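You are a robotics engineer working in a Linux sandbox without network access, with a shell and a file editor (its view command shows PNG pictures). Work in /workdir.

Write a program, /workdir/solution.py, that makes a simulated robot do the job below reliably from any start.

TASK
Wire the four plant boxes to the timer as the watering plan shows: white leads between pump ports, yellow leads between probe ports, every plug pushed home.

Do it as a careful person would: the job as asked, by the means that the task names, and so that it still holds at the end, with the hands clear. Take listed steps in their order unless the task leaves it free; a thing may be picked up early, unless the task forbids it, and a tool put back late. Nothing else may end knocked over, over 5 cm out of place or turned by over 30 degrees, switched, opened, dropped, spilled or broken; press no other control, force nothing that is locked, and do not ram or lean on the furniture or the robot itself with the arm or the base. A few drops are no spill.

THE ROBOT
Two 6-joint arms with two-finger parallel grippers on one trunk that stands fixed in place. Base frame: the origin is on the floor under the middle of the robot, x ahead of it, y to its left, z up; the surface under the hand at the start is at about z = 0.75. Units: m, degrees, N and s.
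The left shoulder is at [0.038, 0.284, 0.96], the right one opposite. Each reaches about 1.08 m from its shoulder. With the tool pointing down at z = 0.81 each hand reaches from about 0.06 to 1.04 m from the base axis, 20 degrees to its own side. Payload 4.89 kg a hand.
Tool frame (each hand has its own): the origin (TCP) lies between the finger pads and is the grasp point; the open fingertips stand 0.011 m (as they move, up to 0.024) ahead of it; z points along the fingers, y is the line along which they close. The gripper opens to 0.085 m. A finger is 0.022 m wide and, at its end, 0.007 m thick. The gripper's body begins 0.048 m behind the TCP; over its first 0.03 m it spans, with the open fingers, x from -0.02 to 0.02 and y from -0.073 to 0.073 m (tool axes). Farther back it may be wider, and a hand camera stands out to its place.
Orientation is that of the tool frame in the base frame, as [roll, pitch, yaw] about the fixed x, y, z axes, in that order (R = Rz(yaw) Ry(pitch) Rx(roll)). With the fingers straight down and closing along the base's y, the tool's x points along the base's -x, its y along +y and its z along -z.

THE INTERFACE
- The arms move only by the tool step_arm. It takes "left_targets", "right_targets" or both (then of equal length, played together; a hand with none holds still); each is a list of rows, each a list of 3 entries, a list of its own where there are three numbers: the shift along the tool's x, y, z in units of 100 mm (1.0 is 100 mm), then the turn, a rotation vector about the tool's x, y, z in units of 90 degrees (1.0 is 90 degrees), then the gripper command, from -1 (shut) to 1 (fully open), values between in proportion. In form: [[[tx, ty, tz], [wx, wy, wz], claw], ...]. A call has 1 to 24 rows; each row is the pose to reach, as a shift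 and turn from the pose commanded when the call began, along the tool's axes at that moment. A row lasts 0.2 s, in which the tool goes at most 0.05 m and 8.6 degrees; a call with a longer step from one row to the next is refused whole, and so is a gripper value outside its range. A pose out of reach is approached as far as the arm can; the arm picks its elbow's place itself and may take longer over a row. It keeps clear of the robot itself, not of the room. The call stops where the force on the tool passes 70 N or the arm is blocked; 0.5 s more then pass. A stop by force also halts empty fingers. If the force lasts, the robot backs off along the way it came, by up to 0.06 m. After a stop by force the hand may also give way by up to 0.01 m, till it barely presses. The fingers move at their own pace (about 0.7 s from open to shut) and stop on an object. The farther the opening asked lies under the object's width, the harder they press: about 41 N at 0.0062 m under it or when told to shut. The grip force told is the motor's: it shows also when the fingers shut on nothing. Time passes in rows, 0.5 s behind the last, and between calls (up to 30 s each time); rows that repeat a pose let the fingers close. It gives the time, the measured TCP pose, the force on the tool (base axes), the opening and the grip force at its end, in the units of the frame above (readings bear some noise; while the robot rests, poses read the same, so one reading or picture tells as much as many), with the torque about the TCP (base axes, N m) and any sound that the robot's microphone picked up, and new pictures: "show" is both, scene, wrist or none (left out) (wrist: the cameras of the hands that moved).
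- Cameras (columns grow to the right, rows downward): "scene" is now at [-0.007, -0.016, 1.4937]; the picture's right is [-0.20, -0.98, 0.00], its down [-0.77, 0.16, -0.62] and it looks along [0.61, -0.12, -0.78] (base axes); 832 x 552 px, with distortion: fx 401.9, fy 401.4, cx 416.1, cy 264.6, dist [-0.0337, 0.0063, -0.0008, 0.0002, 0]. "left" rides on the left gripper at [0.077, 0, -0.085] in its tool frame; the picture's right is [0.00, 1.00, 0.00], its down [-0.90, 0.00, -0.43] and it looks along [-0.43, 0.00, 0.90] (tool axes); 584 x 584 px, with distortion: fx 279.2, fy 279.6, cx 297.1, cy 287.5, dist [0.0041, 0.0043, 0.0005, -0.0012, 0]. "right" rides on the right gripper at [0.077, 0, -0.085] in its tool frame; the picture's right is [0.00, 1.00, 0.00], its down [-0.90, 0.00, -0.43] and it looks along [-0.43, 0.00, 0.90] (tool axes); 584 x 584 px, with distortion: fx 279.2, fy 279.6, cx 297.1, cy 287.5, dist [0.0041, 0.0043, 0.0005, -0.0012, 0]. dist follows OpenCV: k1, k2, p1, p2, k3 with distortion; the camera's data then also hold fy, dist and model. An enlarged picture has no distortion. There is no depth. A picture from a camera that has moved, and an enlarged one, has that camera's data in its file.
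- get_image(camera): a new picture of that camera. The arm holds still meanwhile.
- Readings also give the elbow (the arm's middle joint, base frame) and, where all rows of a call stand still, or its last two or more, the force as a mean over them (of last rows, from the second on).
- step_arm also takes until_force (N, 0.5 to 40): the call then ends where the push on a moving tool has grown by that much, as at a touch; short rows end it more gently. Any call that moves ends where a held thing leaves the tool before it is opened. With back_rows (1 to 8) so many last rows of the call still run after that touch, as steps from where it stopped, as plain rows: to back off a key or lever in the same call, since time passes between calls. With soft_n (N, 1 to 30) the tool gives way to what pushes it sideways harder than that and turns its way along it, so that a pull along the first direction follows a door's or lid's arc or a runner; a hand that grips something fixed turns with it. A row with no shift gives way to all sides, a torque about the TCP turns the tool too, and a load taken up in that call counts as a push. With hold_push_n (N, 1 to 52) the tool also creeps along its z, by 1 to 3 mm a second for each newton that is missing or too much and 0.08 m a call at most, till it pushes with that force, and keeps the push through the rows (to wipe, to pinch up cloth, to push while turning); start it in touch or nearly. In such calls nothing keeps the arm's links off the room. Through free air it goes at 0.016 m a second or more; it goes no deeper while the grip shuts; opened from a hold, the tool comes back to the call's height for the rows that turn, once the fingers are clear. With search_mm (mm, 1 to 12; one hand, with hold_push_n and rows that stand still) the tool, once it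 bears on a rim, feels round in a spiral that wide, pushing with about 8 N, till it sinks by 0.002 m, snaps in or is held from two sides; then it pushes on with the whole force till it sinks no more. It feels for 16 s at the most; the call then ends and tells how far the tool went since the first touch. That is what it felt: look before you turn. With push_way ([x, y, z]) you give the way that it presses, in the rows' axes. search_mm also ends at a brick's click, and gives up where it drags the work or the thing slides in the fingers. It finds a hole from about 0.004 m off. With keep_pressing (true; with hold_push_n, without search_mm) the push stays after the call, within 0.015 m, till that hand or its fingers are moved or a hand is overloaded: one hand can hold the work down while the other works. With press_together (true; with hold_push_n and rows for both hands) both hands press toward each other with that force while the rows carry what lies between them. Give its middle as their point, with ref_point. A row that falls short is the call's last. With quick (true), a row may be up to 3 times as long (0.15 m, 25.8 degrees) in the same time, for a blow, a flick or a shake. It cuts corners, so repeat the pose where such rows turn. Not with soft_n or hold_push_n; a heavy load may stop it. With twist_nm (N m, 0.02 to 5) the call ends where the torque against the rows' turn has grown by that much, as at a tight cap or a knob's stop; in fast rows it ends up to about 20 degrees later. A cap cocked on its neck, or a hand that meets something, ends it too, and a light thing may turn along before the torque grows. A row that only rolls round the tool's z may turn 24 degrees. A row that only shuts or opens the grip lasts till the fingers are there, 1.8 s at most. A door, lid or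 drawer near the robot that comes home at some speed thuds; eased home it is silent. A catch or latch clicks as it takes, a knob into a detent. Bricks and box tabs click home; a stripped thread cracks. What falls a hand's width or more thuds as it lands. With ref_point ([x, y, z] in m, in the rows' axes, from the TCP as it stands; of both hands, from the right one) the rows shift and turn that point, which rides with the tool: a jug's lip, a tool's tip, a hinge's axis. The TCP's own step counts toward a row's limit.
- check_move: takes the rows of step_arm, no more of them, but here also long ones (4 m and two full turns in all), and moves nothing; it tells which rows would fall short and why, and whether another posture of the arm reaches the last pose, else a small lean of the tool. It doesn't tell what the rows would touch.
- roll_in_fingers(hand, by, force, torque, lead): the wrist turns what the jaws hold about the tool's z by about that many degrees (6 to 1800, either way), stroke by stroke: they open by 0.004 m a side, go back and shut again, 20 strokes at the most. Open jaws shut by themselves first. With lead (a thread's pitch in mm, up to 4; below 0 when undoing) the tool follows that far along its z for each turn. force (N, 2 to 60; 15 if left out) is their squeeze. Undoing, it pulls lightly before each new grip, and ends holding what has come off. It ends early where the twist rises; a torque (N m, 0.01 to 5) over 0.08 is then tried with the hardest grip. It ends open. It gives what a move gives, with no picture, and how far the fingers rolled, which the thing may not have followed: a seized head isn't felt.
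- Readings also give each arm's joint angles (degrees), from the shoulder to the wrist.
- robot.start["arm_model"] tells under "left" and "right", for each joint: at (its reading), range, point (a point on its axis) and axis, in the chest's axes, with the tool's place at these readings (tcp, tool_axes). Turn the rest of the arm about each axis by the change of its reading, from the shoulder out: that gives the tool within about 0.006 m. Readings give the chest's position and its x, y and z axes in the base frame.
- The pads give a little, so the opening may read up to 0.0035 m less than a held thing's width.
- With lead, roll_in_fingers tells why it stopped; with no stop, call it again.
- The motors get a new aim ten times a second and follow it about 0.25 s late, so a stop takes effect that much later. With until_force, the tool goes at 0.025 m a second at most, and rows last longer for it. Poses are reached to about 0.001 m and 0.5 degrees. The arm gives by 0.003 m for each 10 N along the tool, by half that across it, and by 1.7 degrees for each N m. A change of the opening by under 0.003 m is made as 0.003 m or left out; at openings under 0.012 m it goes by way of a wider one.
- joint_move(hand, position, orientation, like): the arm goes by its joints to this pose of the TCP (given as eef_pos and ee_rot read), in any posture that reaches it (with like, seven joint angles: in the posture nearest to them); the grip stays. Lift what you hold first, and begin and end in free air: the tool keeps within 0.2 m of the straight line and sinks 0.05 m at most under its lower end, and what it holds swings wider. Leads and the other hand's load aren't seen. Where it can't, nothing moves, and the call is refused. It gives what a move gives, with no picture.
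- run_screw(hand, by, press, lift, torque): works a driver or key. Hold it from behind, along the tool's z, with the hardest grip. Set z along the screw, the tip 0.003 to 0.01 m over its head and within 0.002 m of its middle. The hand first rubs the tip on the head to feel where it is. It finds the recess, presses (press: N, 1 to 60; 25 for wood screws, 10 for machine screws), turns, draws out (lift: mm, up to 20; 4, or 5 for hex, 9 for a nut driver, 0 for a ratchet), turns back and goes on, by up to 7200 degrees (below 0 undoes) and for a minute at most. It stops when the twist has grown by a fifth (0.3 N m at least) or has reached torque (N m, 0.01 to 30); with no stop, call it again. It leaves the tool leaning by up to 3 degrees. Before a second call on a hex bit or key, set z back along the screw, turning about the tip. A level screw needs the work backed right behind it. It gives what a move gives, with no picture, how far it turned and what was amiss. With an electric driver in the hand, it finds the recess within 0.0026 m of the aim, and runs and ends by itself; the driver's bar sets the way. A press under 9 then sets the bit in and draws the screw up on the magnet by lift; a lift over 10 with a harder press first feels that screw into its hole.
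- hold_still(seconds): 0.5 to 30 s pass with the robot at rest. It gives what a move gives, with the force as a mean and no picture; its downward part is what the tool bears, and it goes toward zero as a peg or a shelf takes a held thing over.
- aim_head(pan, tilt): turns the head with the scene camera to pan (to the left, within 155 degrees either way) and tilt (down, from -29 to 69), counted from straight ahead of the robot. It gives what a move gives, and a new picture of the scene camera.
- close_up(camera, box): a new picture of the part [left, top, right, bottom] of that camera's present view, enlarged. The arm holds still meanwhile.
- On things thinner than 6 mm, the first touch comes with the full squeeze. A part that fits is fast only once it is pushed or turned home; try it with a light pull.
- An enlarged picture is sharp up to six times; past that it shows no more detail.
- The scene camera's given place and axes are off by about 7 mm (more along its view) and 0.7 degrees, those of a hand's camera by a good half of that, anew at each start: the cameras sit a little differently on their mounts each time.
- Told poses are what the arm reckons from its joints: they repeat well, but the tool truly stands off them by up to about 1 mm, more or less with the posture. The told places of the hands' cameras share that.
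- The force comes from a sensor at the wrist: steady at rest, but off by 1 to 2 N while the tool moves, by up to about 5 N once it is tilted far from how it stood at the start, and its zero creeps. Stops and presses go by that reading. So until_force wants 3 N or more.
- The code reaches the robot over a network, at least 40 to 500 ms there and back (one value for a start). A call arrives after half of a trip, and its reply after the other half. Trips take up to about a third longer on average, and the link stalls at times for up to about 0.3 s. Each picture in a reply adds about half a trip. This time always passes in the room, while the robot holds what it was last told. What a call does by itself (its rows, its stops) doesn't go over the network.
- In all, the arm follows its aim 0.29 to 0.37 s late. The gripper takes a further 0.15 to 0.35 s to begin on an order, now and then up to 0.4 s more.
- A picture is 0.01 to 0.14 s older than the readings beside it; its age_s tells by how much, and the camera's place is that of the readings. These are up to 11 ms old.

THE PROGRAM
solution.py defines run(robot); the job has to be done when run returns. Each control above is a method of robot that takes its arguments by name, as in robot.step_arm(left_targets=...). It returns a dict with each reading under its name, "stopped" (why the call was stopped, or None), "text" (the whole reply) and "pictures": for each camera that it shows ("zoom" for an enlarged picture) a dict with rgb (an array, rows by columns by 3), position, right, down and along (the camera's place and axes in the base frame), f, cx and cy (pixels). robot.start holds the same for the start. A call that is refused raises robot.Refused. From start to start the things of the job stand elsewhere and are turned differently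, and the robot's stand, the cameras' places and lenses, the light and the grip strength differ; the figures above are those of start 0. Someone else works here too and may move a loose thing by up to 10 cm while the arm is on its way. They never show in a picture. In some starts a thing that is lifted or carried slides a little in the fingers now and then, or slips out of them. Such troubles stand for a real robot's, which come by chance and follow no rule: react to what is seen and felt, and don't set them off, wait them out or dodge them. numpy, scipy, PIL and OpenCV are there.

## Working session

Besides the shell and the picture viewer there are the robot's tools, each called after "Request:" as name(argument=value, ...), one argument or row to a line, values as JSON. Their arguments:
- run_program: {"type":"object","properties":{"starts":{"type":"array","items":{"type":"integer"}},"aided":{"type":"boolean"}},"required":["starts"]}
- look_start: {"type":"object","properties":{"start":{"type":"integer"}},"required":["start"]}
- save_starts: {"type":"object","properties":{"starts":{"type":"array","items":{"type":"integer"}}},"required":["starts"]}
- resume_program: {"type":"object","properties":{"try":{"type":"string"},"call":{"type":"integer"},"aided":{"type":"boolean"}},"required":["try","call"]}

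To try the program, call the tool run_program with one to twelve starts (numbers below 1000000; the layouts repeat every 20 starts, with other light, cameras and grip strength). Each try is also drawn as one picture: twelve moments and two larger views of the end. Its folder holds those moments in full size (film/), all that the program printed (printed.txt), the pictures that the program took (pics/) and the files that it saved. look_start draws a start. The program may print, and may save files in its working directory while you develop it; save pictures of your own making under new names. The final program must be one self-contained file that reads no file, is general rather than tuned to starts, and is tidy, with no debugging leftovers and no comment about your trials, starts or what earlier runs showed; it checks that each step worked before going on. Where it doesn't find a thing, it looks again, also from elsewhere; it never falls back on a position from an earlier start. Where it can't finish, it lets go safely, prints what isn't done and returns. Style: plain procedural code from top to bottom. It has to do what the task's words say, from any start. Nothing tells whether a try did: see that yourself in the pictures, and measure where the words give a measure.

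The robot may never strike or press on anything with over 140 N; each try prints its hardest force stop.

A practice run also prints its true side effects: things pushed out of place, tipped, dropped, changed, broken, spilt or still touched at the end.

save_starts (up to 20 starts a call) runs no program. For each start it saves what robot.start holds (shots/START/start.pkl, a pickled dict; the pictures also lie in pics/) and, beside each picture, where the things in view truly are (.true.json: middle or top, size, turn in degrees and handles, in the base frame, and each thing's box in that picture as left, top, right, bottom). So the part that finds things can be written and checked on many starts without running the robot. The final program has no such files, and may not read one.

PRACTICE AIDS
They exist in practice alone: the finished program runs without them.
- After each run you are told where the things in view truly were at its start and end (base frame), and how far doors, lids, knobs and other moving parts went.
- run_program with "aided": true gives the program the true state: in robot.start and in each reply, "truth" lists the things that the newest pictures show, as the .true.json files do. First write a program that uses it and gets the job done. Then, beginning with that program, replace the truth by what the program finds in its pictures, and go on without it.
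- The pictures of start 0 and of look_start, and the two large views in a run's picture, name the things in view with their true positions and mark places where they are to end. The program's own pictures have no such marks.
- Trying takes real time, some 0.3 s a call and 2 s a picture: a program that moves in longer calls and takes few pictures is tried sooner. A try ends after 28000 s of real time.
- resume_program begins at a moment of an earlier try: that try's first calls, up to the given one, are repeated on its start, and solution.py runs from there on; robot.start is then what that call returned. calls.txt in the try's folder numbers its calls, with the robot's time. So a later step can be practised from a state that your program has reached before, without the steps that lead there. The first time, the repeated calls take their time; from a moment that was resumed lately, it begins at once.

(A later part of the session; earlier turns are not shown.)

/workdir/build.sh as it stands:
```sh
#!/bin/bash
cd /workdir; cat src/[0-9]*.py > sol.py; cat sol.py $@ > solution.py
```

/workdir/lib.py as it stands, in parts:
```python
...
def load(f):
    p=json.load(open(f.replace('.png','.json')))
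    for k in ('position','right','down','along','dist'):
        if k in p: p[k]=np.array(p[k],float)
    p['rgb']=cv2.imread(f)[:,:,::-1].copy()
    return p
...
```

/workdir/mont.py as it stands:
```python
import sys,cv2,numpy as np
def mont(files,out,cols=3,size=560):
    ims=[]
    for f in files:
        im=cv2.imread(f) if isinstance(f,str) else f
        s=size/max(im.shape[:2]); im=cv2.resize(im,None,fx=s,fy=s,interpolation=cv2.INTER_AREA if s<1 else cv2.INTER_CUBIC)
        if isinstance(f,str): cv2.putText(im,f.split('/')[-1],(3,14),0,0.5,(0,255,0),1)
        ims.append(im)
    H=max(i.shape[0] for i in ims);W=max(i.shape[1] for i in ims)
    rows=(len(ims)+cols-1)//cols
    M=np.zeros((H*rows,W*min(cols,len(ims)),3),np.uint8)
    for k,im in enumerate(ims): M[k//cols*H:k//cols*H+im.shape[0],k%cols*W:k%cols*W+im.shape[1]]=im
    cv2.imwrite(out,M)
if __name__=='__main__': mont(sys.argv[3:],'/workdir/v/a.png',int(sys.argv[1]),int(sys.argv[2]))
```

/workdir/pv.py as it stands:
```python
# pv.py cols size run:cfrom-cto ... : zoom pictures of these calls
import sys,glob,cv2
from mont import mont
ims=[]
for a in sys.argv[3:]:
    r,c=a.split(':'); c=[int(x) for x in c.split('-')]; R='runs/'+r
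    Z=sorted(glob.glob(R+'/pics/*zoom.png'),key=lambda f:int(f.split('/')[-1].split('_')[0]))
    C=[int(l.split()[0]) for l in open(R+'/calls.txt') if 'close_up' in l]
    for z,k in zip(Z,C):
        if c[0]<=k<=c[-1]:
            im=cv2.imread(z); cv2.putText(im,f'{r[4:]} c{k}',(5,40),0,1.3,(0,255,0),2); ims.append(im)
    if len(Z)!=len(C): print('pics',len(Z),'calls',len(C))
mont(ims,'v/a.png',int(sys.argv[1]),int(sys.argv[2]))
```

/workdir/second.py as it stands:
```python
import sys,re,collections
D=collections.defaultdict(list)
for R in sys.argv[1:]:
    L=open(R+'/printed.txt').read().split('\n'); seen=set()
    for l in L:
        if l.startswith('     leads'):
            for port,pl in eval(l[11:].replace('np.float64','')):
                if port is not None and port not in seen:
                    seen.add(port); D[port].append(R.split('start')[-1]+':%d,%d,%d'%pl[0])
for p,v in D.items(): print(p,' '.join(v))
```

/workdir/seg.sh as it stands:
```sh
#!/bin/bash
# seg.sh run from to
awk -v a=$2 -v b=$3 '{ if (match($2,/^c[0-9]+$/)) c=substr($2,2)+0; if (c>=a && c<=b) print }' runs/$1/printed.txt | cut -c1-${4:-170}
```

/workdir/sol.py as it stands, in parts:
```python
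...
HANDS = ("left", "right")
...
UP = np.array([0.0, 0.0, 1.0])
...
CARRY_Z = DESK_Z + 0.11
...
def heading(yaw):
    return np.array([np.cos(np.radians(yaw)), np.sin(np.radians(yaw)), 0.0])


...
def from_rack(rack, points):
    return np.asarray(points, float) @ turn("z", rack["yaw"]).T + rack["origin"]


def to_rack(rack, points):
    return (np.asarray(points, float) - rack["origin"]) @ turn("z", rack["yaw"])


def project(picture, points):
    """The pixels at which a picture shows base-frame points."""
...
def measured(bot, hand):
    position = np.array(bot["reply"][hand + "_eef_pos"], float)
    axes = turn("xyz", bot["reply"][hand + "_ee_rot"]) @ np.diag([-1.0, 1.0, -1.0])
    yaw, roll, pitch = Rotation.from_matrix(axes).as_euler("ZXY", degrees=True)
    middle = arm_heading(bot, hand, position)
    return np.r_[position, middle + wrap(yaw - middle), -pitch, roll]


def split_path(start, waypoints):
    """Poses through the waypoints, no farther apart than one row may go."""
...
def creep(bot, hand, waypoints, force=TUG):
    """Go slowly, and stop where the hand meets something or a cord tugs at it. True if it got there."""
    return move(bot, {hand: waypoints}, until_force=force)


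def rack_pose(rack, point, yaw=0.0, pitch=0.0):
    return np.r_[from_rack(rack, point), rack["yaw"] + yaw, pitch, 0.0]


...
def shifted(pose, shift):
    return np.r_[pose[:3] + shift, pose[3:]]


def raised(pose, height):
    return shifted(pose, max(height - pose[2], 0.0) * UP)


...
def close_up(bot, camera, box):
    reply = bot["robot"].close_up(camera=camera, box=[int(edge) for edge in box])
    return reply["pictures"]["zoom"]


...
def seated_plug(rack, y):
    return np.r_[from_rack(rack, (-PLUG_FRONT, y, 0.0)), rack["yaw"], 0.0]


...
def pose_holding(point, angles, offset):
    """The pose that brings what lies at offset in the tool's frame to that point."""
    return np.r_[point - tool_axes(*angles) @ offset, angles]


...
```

View /workdir/v/a.png

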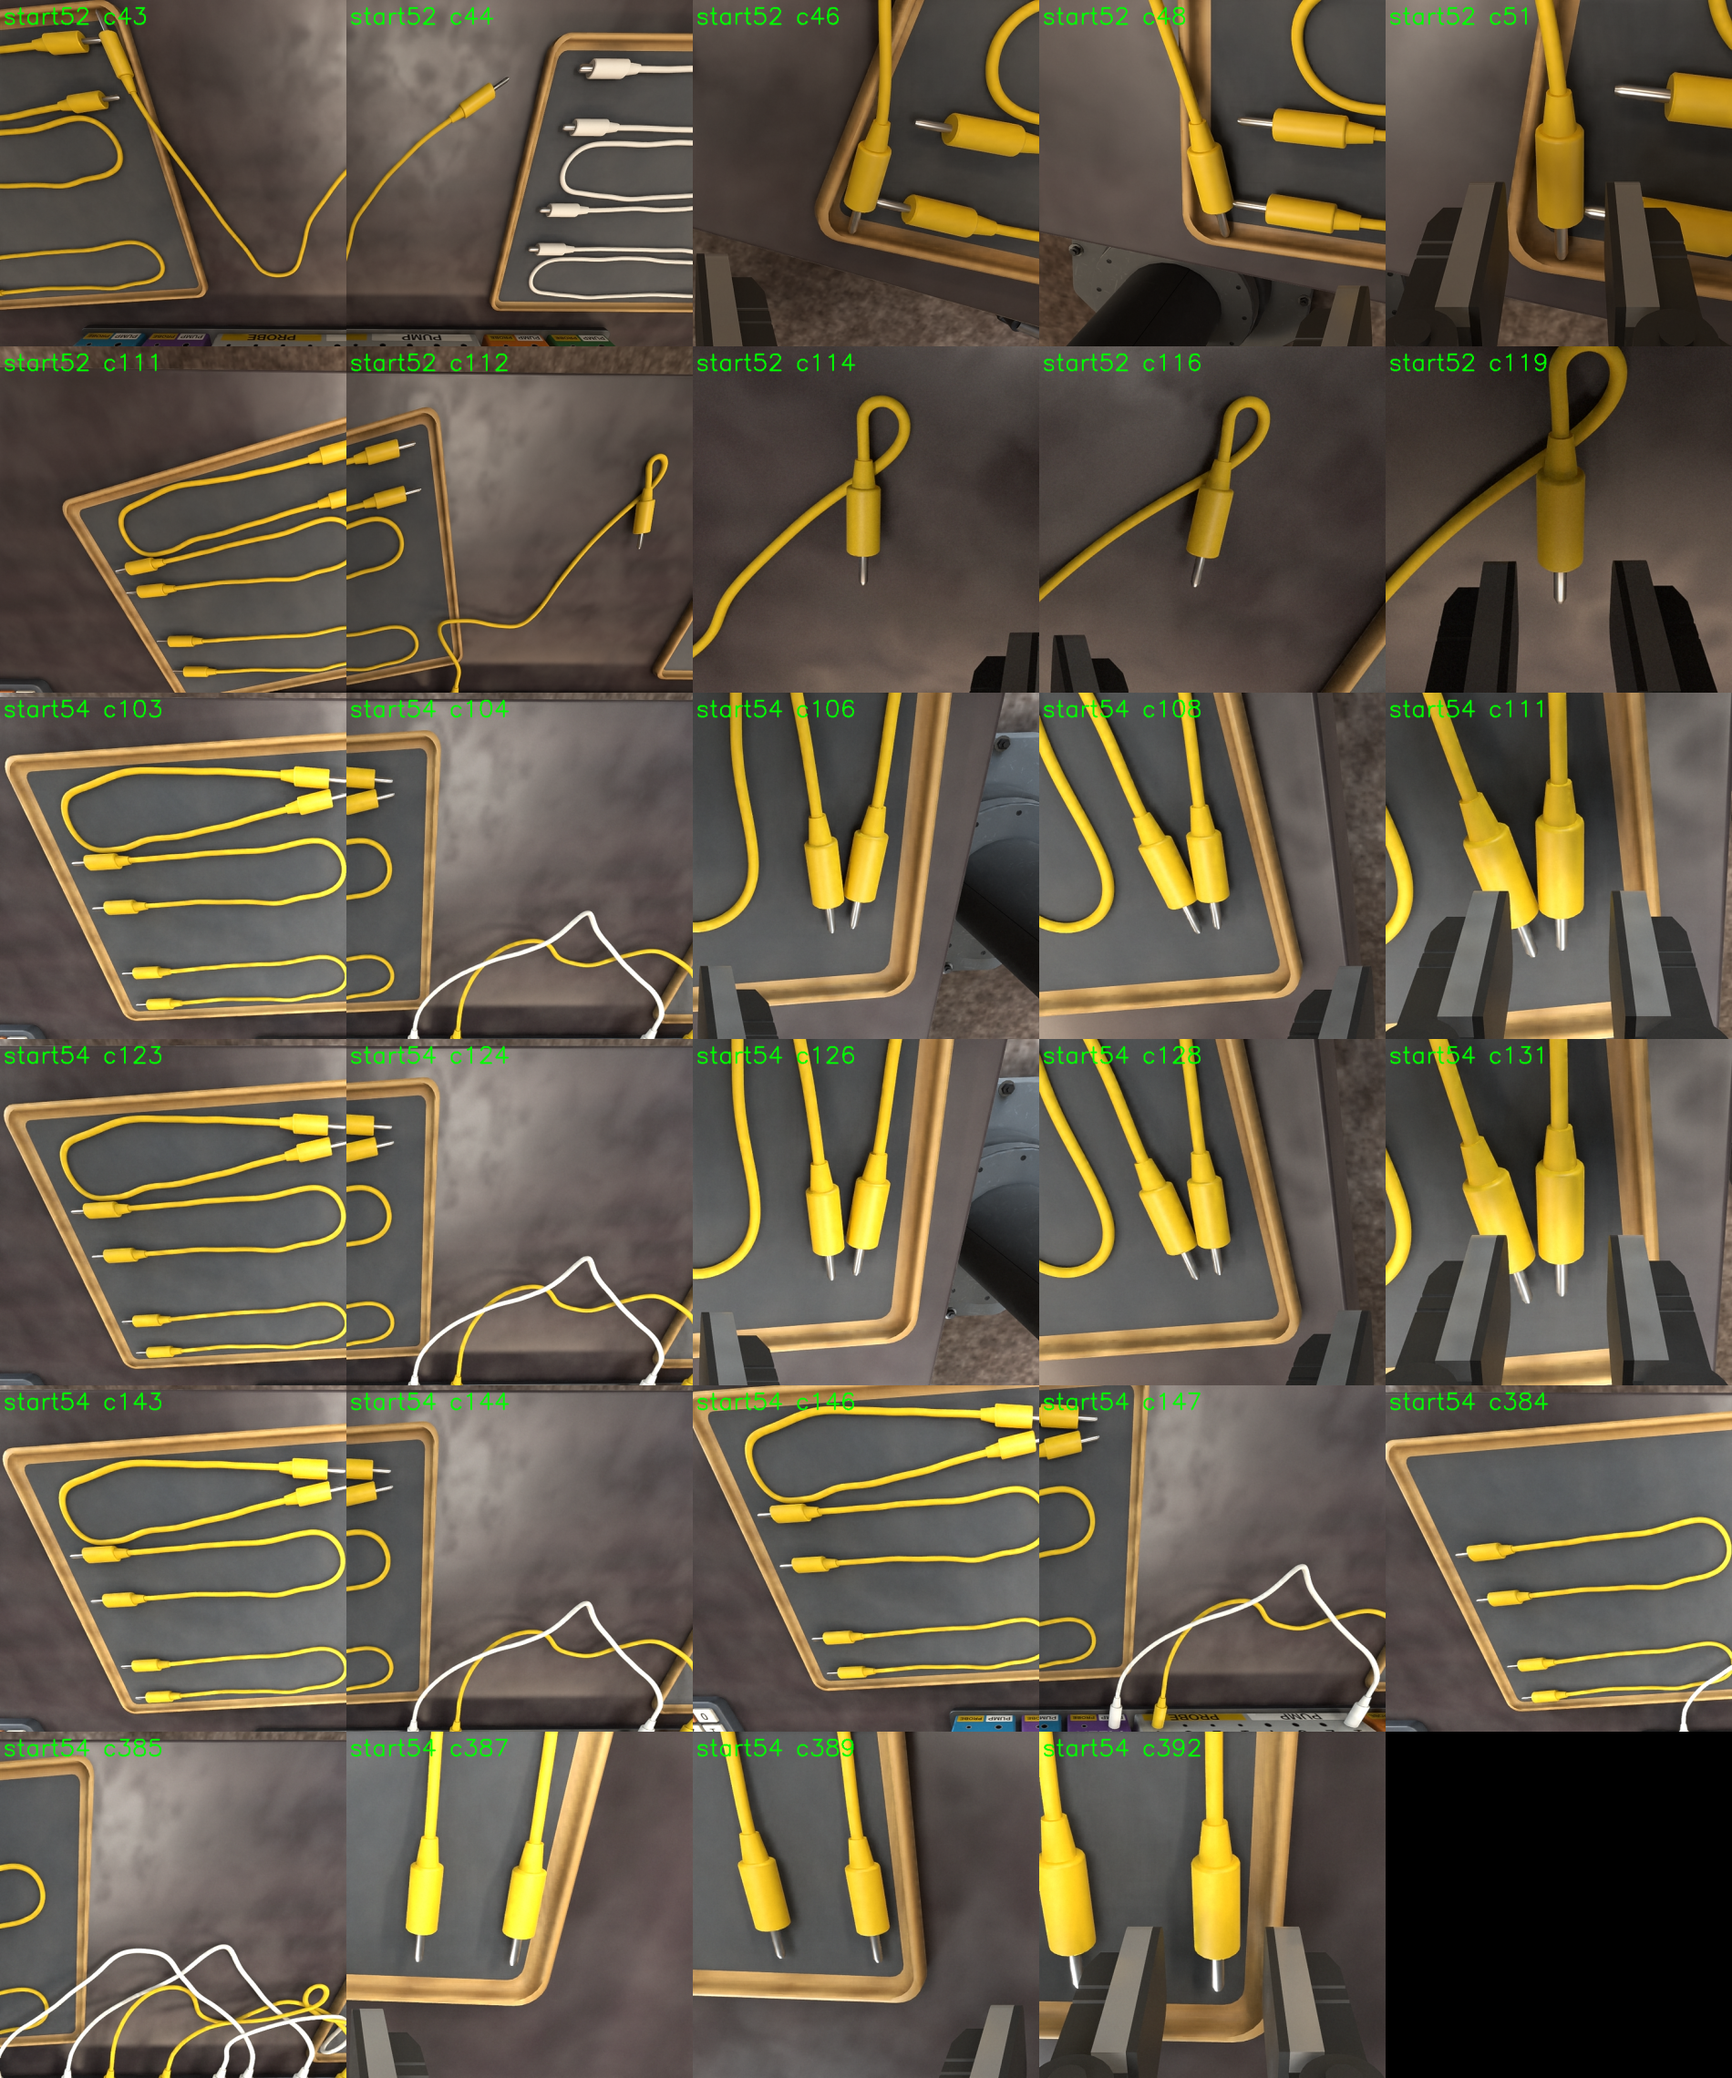

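```bash
cd /workdir && for r in runs/010_* runs/014_* runs/015_*; do echo $r $(grep -c "held thing" $r/printed.txt) $(grep "hold_push_n': 30}" $r/printed.txt | awk '{printf "%s/%s ", $(NF-1),$NF}' | cut -c1-200); done; grep -B3 -A1 "held thing" runs/015_start47/printed.txt | cut -c1-220 | head -60
```

```text
runs/010_start21 0 0.0204/1.7 0.0204/1.0
runs/010_start22 0 0.0204/1.0 0.0204/0.9 0.0204/0.9
runs/010_start23 0 0.0205/1.0
runs/010_start25 0 0.0208/1.2 0.0208/0.4 0.0208/1.4 0.0208/0.9
runs/010_start26 0 0.0207/1.3 0.0207/1.3 0.0207/1.7
runs/010_start27 0 0.0208/1.1 0.0208/1.8 0.0208/1.3 0.0203/0.9
runs/010_start28 0 0.0208/1.2 0.0208/1.4
runs/010_start29 1 0.0208/0.6 0.0208/0.8 0.0208/1.1 0.0155/1.4
runs/010_start30 0 0.0204/1.7 0.0204/0.8 0.0204/1.3 0.0204/2.0
runs/010_start31 1 0.0205/1.3 0.0211/3.4 0.0217/4.0 0.0208/1.3
runs/010_start33 0 0.0208/1.7 0.0208/0.7
runs/010_start34 0
runs/014_start0 0 0.0208/0.6
runs/014_start10 0 0.0209/1.5
runs/014_start2 0 0.022/2.7
runs/014_start3 0 0.0207/1.4
runs/014_start5 0
runs/014_start6 0 0.0208/0.9 0.0208/1.2
runs/014_start8 0 0.0207/1.5 0.0203/0.9
runs/015_start35 0 0.0208/0.7 0.0208/0.8 0.0208/1.1 0.0208/1.5 0.0208/1.0
runs/015_start36 0 0.0199/1.2 0.0209/0.8 0.0209/1.5
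runs/015_start37 5 0.0209/0.8 0.0205/0.4 0.0205/0.8 0.0205/0.9 0.0205/0.9 0.0205/1.0 0.0292/3.3 0.0205/0.8 0.0202/0.3 0.0209/0.8 0.0209/1.1 0.0209/1.1
runs/015_start38 0 0.0201/0.6 0.0208/1.5 0.0205/0.5 0.0205/0.7 0.0205/1.6 0.0205/0.6
runs/015_start39 0 0.0208/1.1 0.0208/0.9 0.0208/1.2 0.0208/1.9 0.0203/0.3
runs/015_start40 0 0.0208/1.2 0.0204/0.9 0.0204/0.8 0.0208/1.8 0.0208/1.6 0.0208/1.1 0.0204/1.5
runs/015_start44 1 0.0209/1.8 0.0204/2.2 0.0209/1.0 0.0209/1.2 0.0209/1.0
runs/015_start47 4 0.0216/2.9 0.0177/0.8 0.0207/1.6 0.0207/1.6
runs/015_start49 0 0.0208/0.3 0.0208/1.5 0.0208/1.0 0.0208/1.0 0.02/0.7 0.0208/0.7 0.0208/1.1 0.0208/1.2
runs/015_start51 0 0.0208/1.2 0.0208/1.1 0.0208/1.1 0.0208/0.9 0.0208/0.7
runs/015_start52 0 0.0204/0.6 0.0208/1.0 0.0208/0.9 0.0204/0.2
runs/015_start54 6 0.0198/0.8 0.0209/1.4 0.0209/0.8 0.0285/5.2 0.0209/0.9 0.0209/1.4 0.0209/1.0 0.0209/1.8 0.0209/1.0
      mv 198.0 left {'until_force': 4} [0.7877 0.0081 0.8354 -30.3 20.0 0.0940] [0.6, -0.5, 1.3] 0.0207 0.1   touch
      mv 200.3 left {'hold_push_n': 30} [0.7879 0.0086 0.8352 -30.6 20.5 0.3747] [-4.1, 3.4, 29.2] 0.0216 2.9   
200 c73  hold_rack left -> True
      mv 201.1 right {'hold_push_n': 25} [0.7499 -0.1422 0.8054 0.1024 -1.4 -0.1000] [-2.1, -0.8, 0.8] 0.0116 31.8   the held thing left the tool
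201 c74  press right -> 0.0034
      mv 203.6 right {'hold_push_n': 2} [0.7498 -0.1422 0.8053 0.2000 -1.2 0.0000] [2.5, -0.2, -0.1] 0.0116 31.6   
204 c75  press right -> 0.0035
      mv 204.6 right {} [0.7493 -0.1418 0.8050 0.2000 -1.2 0.0000] [0.3, -0.2, 0.2] 0.0156 0.1   the held thing left the tool
210 c78  grip_neck right -> [-0.0262 0.0000 0.0179]
--
688 c233  press right -> -0.0006
      mv 690.4 right {'hold_push_n': 2} [0.7539 -0.1737 0.8047 -0.2972 -0.8000 -0.2000] [-5.6, -1.3, 0.6] 0.0116 31.8   
690 c234  press right -> -0.0007
      mv 692.0 left {} [0.7874 0.0085 0.8670 -30.3 19.9 0.0000] [0.1, -0.8, -1.7] 0.0196 0.0   the held thing left the tool
692 c235  push_home right -> True
--
818 c272  hold_rack right -> True
      mv 821.0 left {'hold_push_n': 25} [0.7531 0.2677 0.8012 0.4536 -1.9 1.4] [-21.8, 2.8, 1.6] 0.0116 32.1   
821 c273  press left -> 0.0011
      mv 822.0 left {'hold_push_n': 2} [0.7531 0.2678 0.8012 0.4609 -1.6 1.4] [-2.1, 0.1, -0.4] 0.0116 32.1   the held thing left the tool
822 c274  press left -> 0.0010
```

```bash
cd /workdir; python3 second.py runs/015_*; python3 pv.py 6 320 015_start52:20-21 015_start52:43-44 015_start52:70-74 015_start52:90-99 015_start52:111-112 015_start52:138-139 015_start52:196-197 015_start52:214-215 015_start52:233-234;  ./seg.sh 015_start52 74 111 400 | grep -v "^     q\|sight_port\|withdraw\|leads" | cut -c1-200
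```

```text
0.152 35:-139,-163,-86 36:-146,-168,-85 37:-137,-162,-86 38:-138,-162,-85 39:-142,-163,-86 40:-149,-157,-90 44:-142,-165,-86 47:-120,-156,-84 49:-184,-152,-133 51:-146,-162,-86 54:-249,-161,-137
-0.152 35:-135,165,85 36:-136,163,84 37:-256,163,120 38:-146,160,87 39:-133,169,84 40:-139,163,87 44:-257,128,134 47:-167,162,73 49:-136,162,83 51:-171,156,77 52:-141,162,85 54:-108,156,82
-0.045 35:-144,-172,-61 36:-138,-168,-60 37:-163,-152,-74 38:-138,-170,-59 39:-139,-169,-59 40:-139,-167,-60 44:-136,-170,-56 47:-136,-165,-57 49:-140,-171,-60 51:-142,-168,-59 52:-120,-154,-49 54:-144,45,96
0.045 35:-139,172,58 36:-135,168,56 38:-139,168,58 39:-140,174,59 40:-139,169,59 44:-152,184,65 47:-138,169,58 49:-139,169,57 51:-132,162,55 52:-139,169,58 54:-154,-89,-67
0.184 35:-95,333,102 36:-93,365,90 37:-92,344,82 38:-90,343,94 39:-85,366,89 40:-90,315,103 44:-88,351,87 47:-87,327,95 49:-93,360,91 51:-92,330,95 52:-89,327,102 54:-90,356,90
-0.184 35:-91,-356,-93 36:-93,-337,-94 37:-91,-356,-89 38:-89,-354,-92 39:-91,-351,-93 40:-92,-354,-92 44:-84,-358,-91 47:-86,-356,-93 49:-89,-352,-94 51:-92,-354,-91 52:-80,-274,-96 54:-101,-340,-80
0.259 35:-194,359,83 36:-192,353,83 37:-17,654,111 38:-187,354,82 39:-186,356,82 40:-193,354,83 44:-188,372,81 47:-200,351,84 49:-194,356,84 51:-190,361,83 52:-193,354,84 54:-189,357,81
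-0.259 35:-193,-359,-84 36:-192,-359,-83 38:-191,-358,-85 39:-192,-361,-84 40:-194,-358,-83 44:-183,-361,-80 47:-185,-357,-83 49:-189,-360,-85 51:-192,-360,-83 52:-157,-363,-70 54:-201,-366,-86
0.105 37:-159,453,94
-0.227 37:-30,105,35
-0.105 52:-185,-209,-86
226 c74  survey probe -> None
226 c74 >plug_in (probe, {plugs:([0.6345 -0.3020 0.7612 -84.0 0.0000], [0.5858 -0.0046 0.7612 127.0 0.0000]),seen:(True, True),port:None}, 1, -0.1050)
      mv 239.8 right {'until_force': 6} [0.5870 -0.0062 0.8090 127.2 0.3000 0.0000] [0.1, 0.4, -0.3] 0.02 0.0   
240 c81  locate_plug right -> ([0.5850 -0.0038 0.7563 127.1 0.1681], ({..}, {..}))
      mv 242.9 right {'until_force': 5} [0.5867 -0.0061 0.7740 127.2 0.3000 0.0000] [-0.4, 0.4, -0.1] 0.02 0.0   
245 c83  take_plug right -> [-0.0029 -0.0000 0.0179]
      mv 258.7 right {'until_force': 6} [0.7109 -0.1948 0.8599 0.1000 0.1000 0.0000] [-0.3, 0.7, -0.3] 0.012 37.5   
259 c84  carry_to_port right -> True
      mv 264.3 right {'until_force': 12} [0.7844 -0.1959 0.8040 0.1000 0.2000 0.0000] [-0.5, 0.8, 0.2] 0.012 37.6   
      mv 269.6 right {'hold_push_n': 19.96, 'search_mm': 5} [0.8050 -0.1953 0.8045 0.2000 -0.6000 0.0000] [-1.9, 0.6, -0.3] 0.012 37.3 [0.01, 0.0, 0.0002] HEARD snap it sank and bears again, or is hel
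270 c86  press right -> -0.0011
270 c86  push_home right -> True
      mv 280.2 right {'until_force': 6} [0.7400 -0.1946 0.9864 0.2000 -0.0000 -0.1000] [0.2, 1.1, -0.5] 0.0204 0.1   
280 c88  plug_in probe -> True
282 c91  survey probe -> None
282 c91 >plug_in (probe, {plugs:([0.6340 -0.2990 0.7612 -86.0 0.0000]),seen:(True),port:-0.1050}, 0, 0.1520)
      mv 298.7 right {'until_force': 6} [0.6334 -0.2967 0.8180 -82.4 -3.4 0.0998] [-0.1, 0.3, 0.1] 0.0204 0.1   
299 c101  locate_plug right -> ([0.6334 -0.2988 0.7656 -82.8 -3.9], ({..}, {..}))
      mv 301.8 right {'until_force': 5} [0.6355 -0.2966 0.7835 -82.9 -4.0 -0.1995] [-0.4, 1.0, -0.1] 0.0204 0.7   
      mv 303.8 right {'until_force': 6} [0.6430 -0.2954 0.7832 -82.9 -4.0 -0.1995] [-0.1, 0.3, 0.0] 0.0204 0.5   
306 c104  take_plug right -> [-0.0031 -0.0000 0.0171]
      mv 322.9 right {'until_force': 6} [0.5957 -0.0141 0.8602 99.9 0.2000 -0.2000] [-0.1, 0.3, -0.1] 0.012 37.7   
      mv 327.6 right {'until_force': 4} [0.5956 -0.0142 0.7765 99.9 0.2000 -0.2000] [0.1, 0.1, 0.1] 0.012 37.5   touch
328 c107  lay_down right -> [0.5953 -0.0113 0.7612 100.0 0.0000]
      mv 358.4 right {'until_force': 6} [0.4520 -0.5898 1.0020 0.5000 0.1000 0.0000] [0.3, 0.6, -0.3] 0.0204 0.1   
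358 c109  plug_in probe -> False
```

View /workdir/v/a.png

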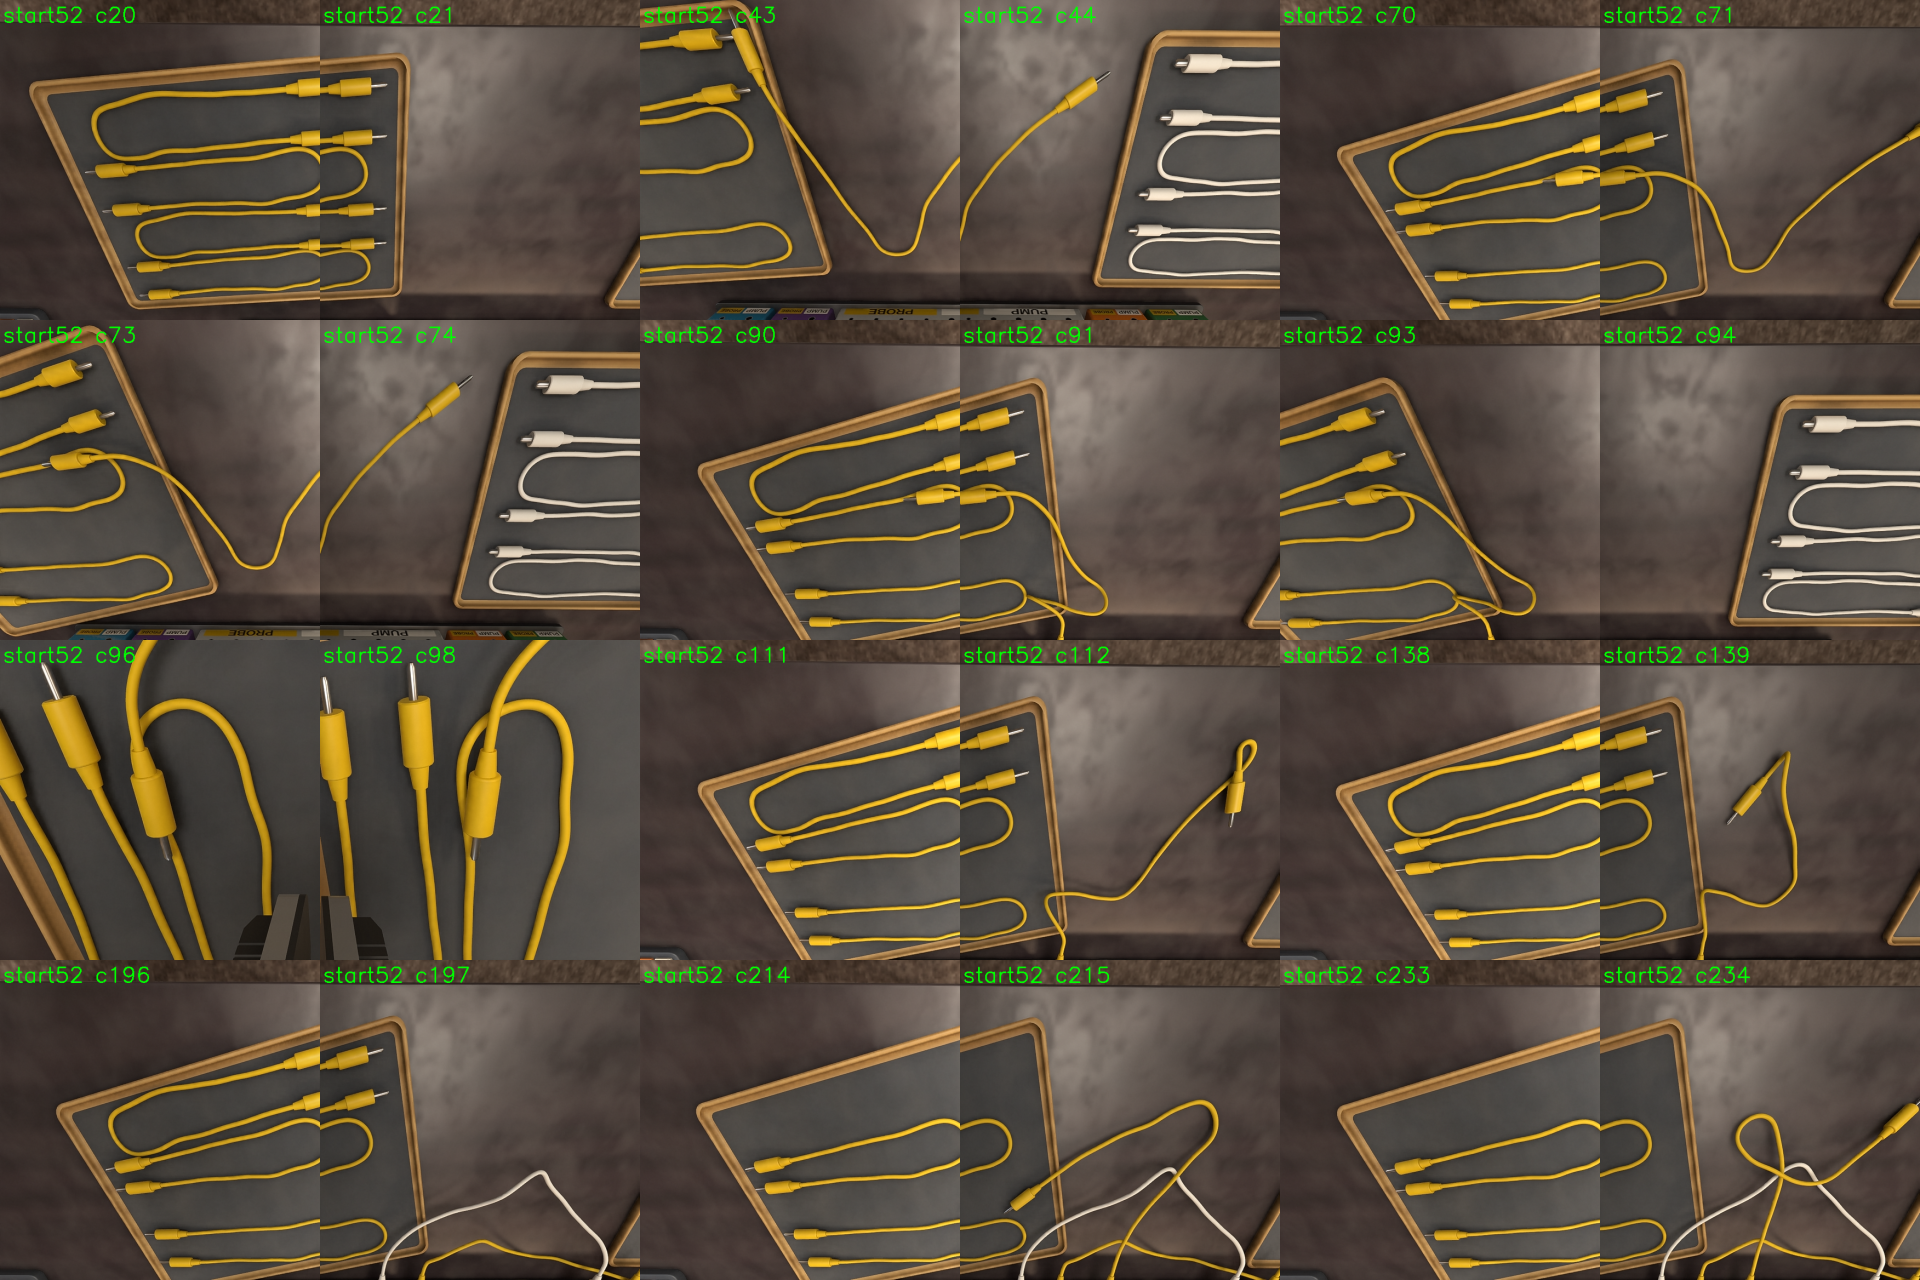

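```bash
cd /workdir && ls runs/015_start37/*.pkl | head -5; sed -n 70,78p runs/015_start37/calls.txt | cut -c1-150; cat > x1.py <<'E'

# ======== EXPERIMENT
import pickle
np.set_printoptions(precision=3,suppress=True,linewidth=200)
STATE=pickle.loads(%r)
START=pickle.loads(%r)
def run(robot):
    now=robot.start
    class P:
        start=START; Refused=robot.Refused
        def __getattr__(s,n): return getattr(robot,n)
    bot=dict(STATE,robot=P(),reply=now,sounds='',misses=0,doubt=False)
    bot['aim']={h:measured(bot,h) for h in HANDS}; hand='right'; bot['gap'][hand]=0.0
    rack=bot['rack'][hand]; offset=np.array([-0.0033,0,0.0228]); y=-0.152
    start=bot['aim'][hand]
    x_from, y_from, _ = to_rack(rack, start[:3])
    end = raised(pose_holding(from_rack(rack, (-0.105, y, 0.0)), (rack["yaw"], 0, 0), offset), CARRY_Z)
    bow = np.r_[from_rack(rack, (min(x_from, -0.15) / 2 - 0.075, 0.3 * y_from + 0.7 * y, 0.0)), 0.4 * start[3] + 0.6 * end[3], 0, 0]
    home = pose_holding(seated_plug(rack, y)[:3], (rack["yaw"], 0, 0), offset); ready=shifted(home,-0.015*heading(rack['yaw']))
    poses=split_path(start,[raised(start, CARRY_Z), raised(bow, CARRY_Z), end,shifted(ready,0.044*UP),ready])
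    sc=robot.get_image(camera='scene')['pictures']['scene']; px=np.clip(project(sc,from_rack(rack,[(x,y,-0.03) for x in(-0.3,0.03) for y in(-0.25,0.42)])),0,[831,551])
    for k,p in enumerate(poses):
        creep(bot,hand,[p])
        r=robot.close_up(camera='scene',box=[int(v) for v in np.r_[px.min(0),px.max(0)]])
        print(k,to_rack(rack,p[:3]),round(p[3]),[((to_rack(rack,np.array(t['centre']))*1000).round().tolist(),t['yaw'],t['tilt']) for t in r['truth'] if 'white pump plug' in t['name']][4:6])
E
python3 - <<'E'
import pickle,glob
st=pickle.load(open('/workdir/runs/015_start37/state_059.pkl','rb'))
s=pickle.load(open('/workdir/shots/17/start.pkl','rb'))
s={k:v for k,v in s.items() if k in('chest position','arm_model')}
t=open('/workdir/x1.py').read()%(pickle.dumps(st),pickle.dumps(s))
open('/workdir/x1b.py','w').write(t)
E
./build.sh x1b.py; ls *.py
```

```text
runs/015_start37/state_018.pkl
runs/015_start37/state_036.pkl
runs/015_start37/state_059.pkl
runs/015_start37/state_077.pkl
runs/015_start37/state_099.pkl
70 160.5 s step_arm
71 162.4 s step_arm
72 163.7 s step_arm
73 181.5 s step_arm
74 186.9 s step_arm
75 193.5 s step_arm
76 195.3 s step_arm
77 203.8 s step_arm
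78 206.6 s step_arm
base.py
dev.py
e1.py
e2.py
e3.py
ed.py
lib.py
lim.py
mont.py
ov.py
pushes.py
pv.py
second.py
sol.py
solution.py
summ.py
t1.py
t2.py
t3.py
t4.py
t5.py
t6.py
t7.py
t8.py
t9.py
t_survey.py
var.py
vt.py
x1.py
x1b.py
```

Request:
resume_program(
  try="015_start37",
  call=72,
  aided=true,
)

```text
start 37: the program ran to its end; ended at 200 s after 35 calls; force stops 0; side effects: wt pump lead b is still touched; picture: runs/016_start37/film.png
truly, at the start (base frame, m): white pump lead middle [0.491, 0.317, 0.758]; white pump plug middle [0.465, 0.202, 0.761], turned 177.0 degrees; white pump plug middle [0.503, 0.2, 0.761], turned 177.0 degrees; white pump lead middle [0.541, 0.279, 0.758]; white pump plug middle [0.528, 0.397, 0.761], turned -3.0 degrees; white pump plug middle [0.566, 0.394, 0.761], turned -3.0 degrees; white pump lead middle [0.595, 0.311, 0.758]; white pump plug middle [0.569, 0.197, 0.761], turned 177.0 degrees; white pump plug middle [0.607, 0.195, 0.761], turned 177.0 degrees; white pump lead middle [0.644, 0.274, 0.758]; white pump plug middle [0.632, 0.391, 0.761], turned -3.0 degrees; white pump plug middle [0.67, 0.389, 0.761], turned -3.0 degrees; yellow probe lead middle [0.494, -0.288, 0.758]; yellow probe plug middle [0.475, -0.169, 0.761], turned 0.0 degrees; yellow probe plug middle [0.513, -0.169, 0.761], turned 0.0 degrees; yellow probe lead middle [0.546, -0.253, 0.758]
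truly, at the end (base frame, m): white pump lead middle [0.491, 0.318, 0.758]; white pump plug middle [0.468, 0.204, 0.761], turned 180.0 degrees; white pump plug middle [0.503, 0.201, 0.761], turned 176.0 degrees; white pump lead middle [0.541, 0.279, 0.758]; white pump plug middle [0.528, 0.397, 0.761], turned -3.0 degrees; white pump plug middle [0.566, 0.394, 0.761], turned -3.0 degrees; white pump lead middle [0.567, -0.004, 0.774]; white pump plug middle [0.464, 0.173, 0.763], turned 27.0 degrees; white pump plug middle [0.69, -0.143, 0.787], turned -90.0 degrees; white pump lead middle [0.638, 0.274, 0.758]; white pump plug middle [0.632, 0.39, 0.761], turned -5.0 degrees; white pump plug middle [0.67, 0.388, 0.761], turned -4.0 degrees; yellow probe lead middle [0.496, -0.286, 0.758]; yellow probe plug middle [0.476, -0.168, 0.761], turned 1.0 degrees; yellow probe plug middle [0.514, -0.167, 0.761], turned 1.0 degrees; yellow probe lead middle [0.548, -0.252, 0.758]
0 [-0.121  0.187  0.036] -93 [([-151.0, 187.0, -24.0], 177.0, 90), ([-120.0, 185.0, 14.0], 177.0, 90)]
1 [-0.121  0.187  0.075] -93 [([-153.0, 186.0, -24.0], 178.0, 90), ([-120.0, 185.0, 53.0], 177.0, 90)]
2 [-0.125  0.154  0.075] -85 [([-161.0, 168.0, -24.0], 176.0, 90), ([-124.0, 150.0, 53.0], -175.0, 91)]
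3 [-0.129  0.12   0.075] -77 [([-161.0, 168.0, -24.0], 177.0, 90), ([-128.0, 117.0, 54.0], -167.0, 90)]
4 [-0.133  0.086  0.075] -69 [([-162.0, 168.0, -24.0], 178.0, 90), ([-132.0, 83.0, 54.0], -159.0, 90)]
5 [-0.137  0.052  0.075] -61 [([-163.0, 168.0, -24.0], 178.0, 90), ([-136.0, 49.0, 53.0], -151.0, 90)]
6 [-0.142  0.018  0.075] -53 [([-250.0, 158.0, -24.0], 97.0, 90), ([-140.0, 16.0, 54.0], -143.0, 90)]
7 [-0.146 -0.016  0.075] -45 [([-250.0, 158.0, -24.0], 97.0, 90), ([-144.0, -18.0, 55.0], -135.0, 90)]
8 [-0.15  -0.05   0.075] -37 [([-250.0, 157.0, -24.0], 94.0, 90), ([-148.0, -52.0, 54.0], -128.0, 90)]
9 [-0.142 -0.071  0.075] -30 [([-250.0, 157.0, -24.0], 92.0, 89), ([-139.0, -72.0, 54.0], -120.0, 90)]
10 [-0.133 -0.091  0.075] -22 [([-251.0, 161.0, -23.0], 61.0, 85), ([-131.0, -93.0, 54.0], -113.0, 90)]
11 [-0.125 -0.111  0.075] -15 [([-251.0, 161.0, -23.0], 61.0, 85), ([-122.0, -112.0, 54.0], -105.0, 90)]
12 [-0.117 -0.132  0.075] -7 [([-251.0, 161.0, -23.0], 61.0, 85), ([-114.0, -132.0, 54.0], -98.0, 90)]
13 [-0.108 -0.152  0.075] 0 [([-255.0, 163.0, -22.0], 28.0, 80), ([-105.0, -152.0, 54.0], -90.0, 90)]
14 [-0.07  -0.152  0.071] 0 [([-255.0, 163.0, -22.0], 28.0, 80), ([-67.0, -152.0, 50.0], -90.0, 90)]
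15 [-0.031 -0.152  0.067] 0 [([-255.0, 163.0, -22.0], 28.0, 80), ([-29.0, -152.0, 46.0], -90.0, 90)]
16 [-0.031 -0.152  0.023] 0 [([-255.0, 163.0, -22.0], 27.0, 80), ([-29.0, -153.0, 2.0], -90.0, 90)]
```

```bash
cd /workdir && python3 mont.py 4 480 $(ls runs/016_start37/pics/*zoom.png | sed -n '1p;2p;3p;4p;5p;6p;7p;8p;10p;11p;14p;17p')
```

```text
(no output)
```

View /workdir/v/a.png

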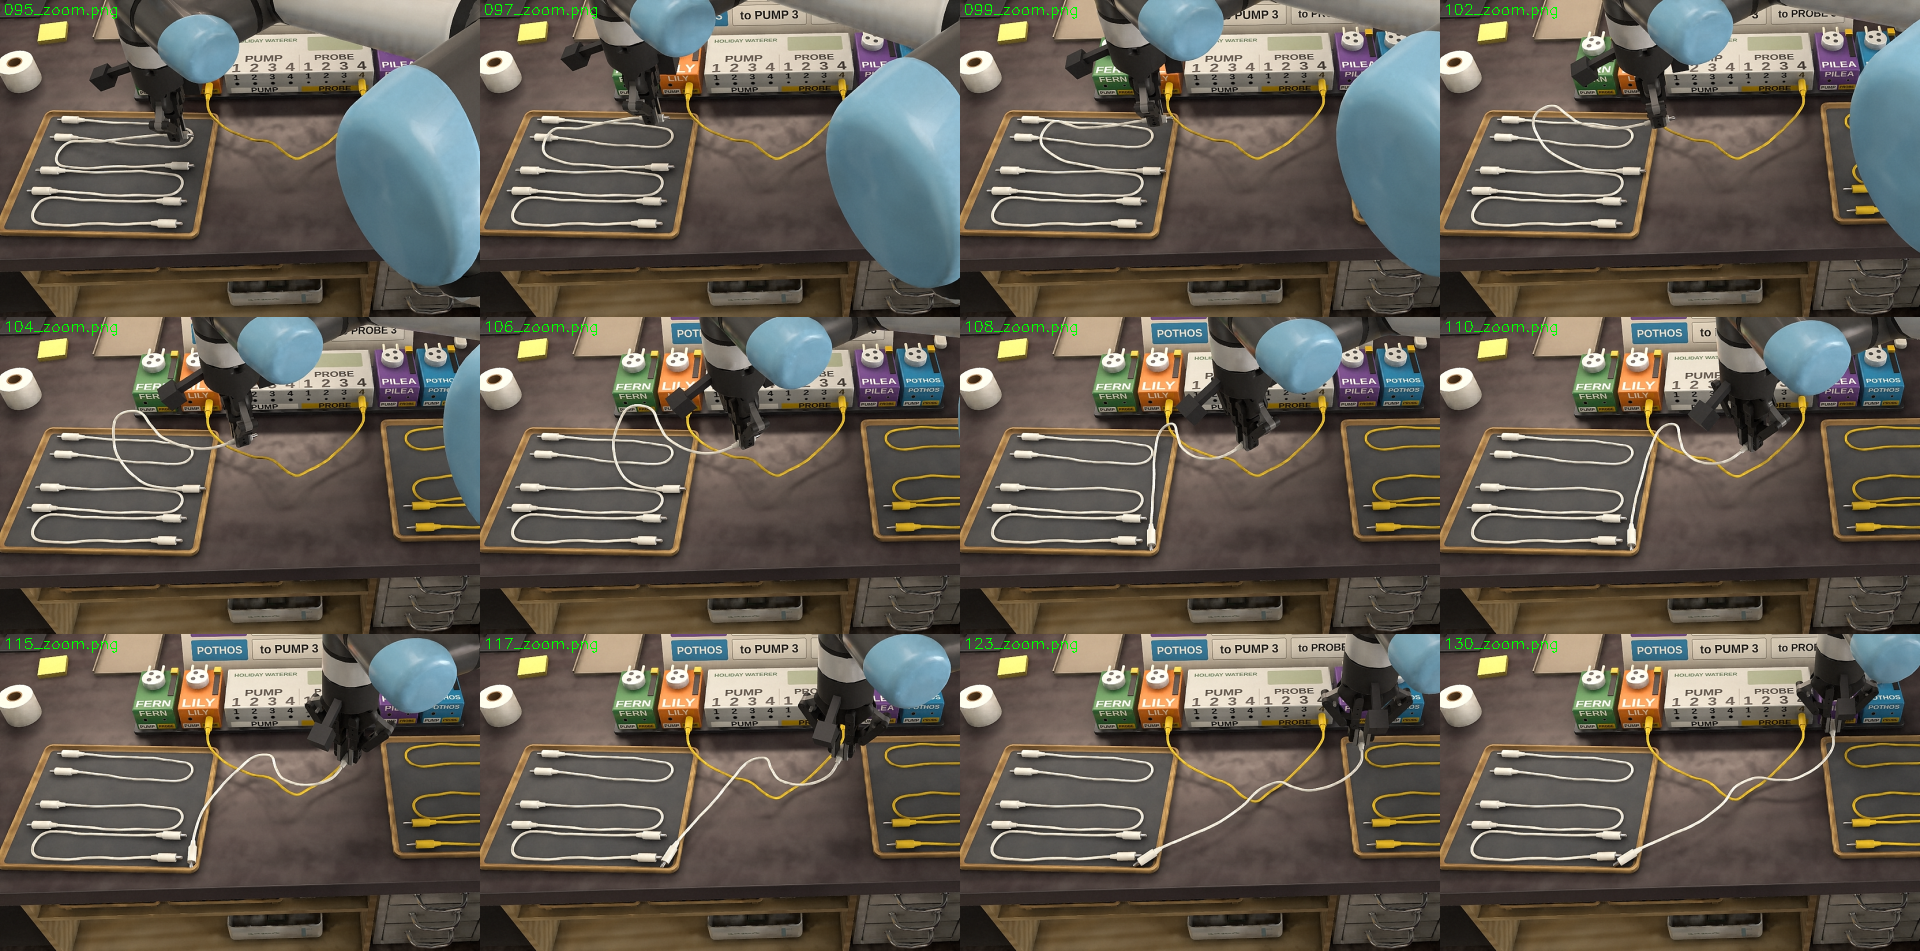

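```bash
cd /workdir && python3 - <<'E'
s=open('x1b.py').read()
s=s.replace("poses=split_path(start,[raised(start, CARRY_Z), raised(bow, CARRY_Z), end,shifted(ready,0.044*UP),ready])",
"poses=split_path(start,[raised(start, CARRY_Z), rack_pose(rack,(-0.15,0.19,0.38),-90), rack_pose(rack,(-0.16,0.07,0.38),0), end,shifted(ready,0.044*UP),ready]); poses=poses[::-2][::-1]")
s=s.replace("t['yaw'],t['tilt']) for t in r['truth'] if 'white pump plug' in t['name']][4:6]","t.get('yaw'),t.get('tilt')) for t in r['truth'] if 'white pump' in t['name']][6:9]")
s=s.replace("[(x,y,-0.03) for x in(-0.3,0.03) for y in(-0.25,0.42)]","[(x,y,z) for x,z in((-0.3,-0.03),(-0.1,0.38)) for y in(-0.25,0.32)]")
open('x1c.py','w').write(s)
E
./build.sh x1c.py
```

```text
(no output)
```

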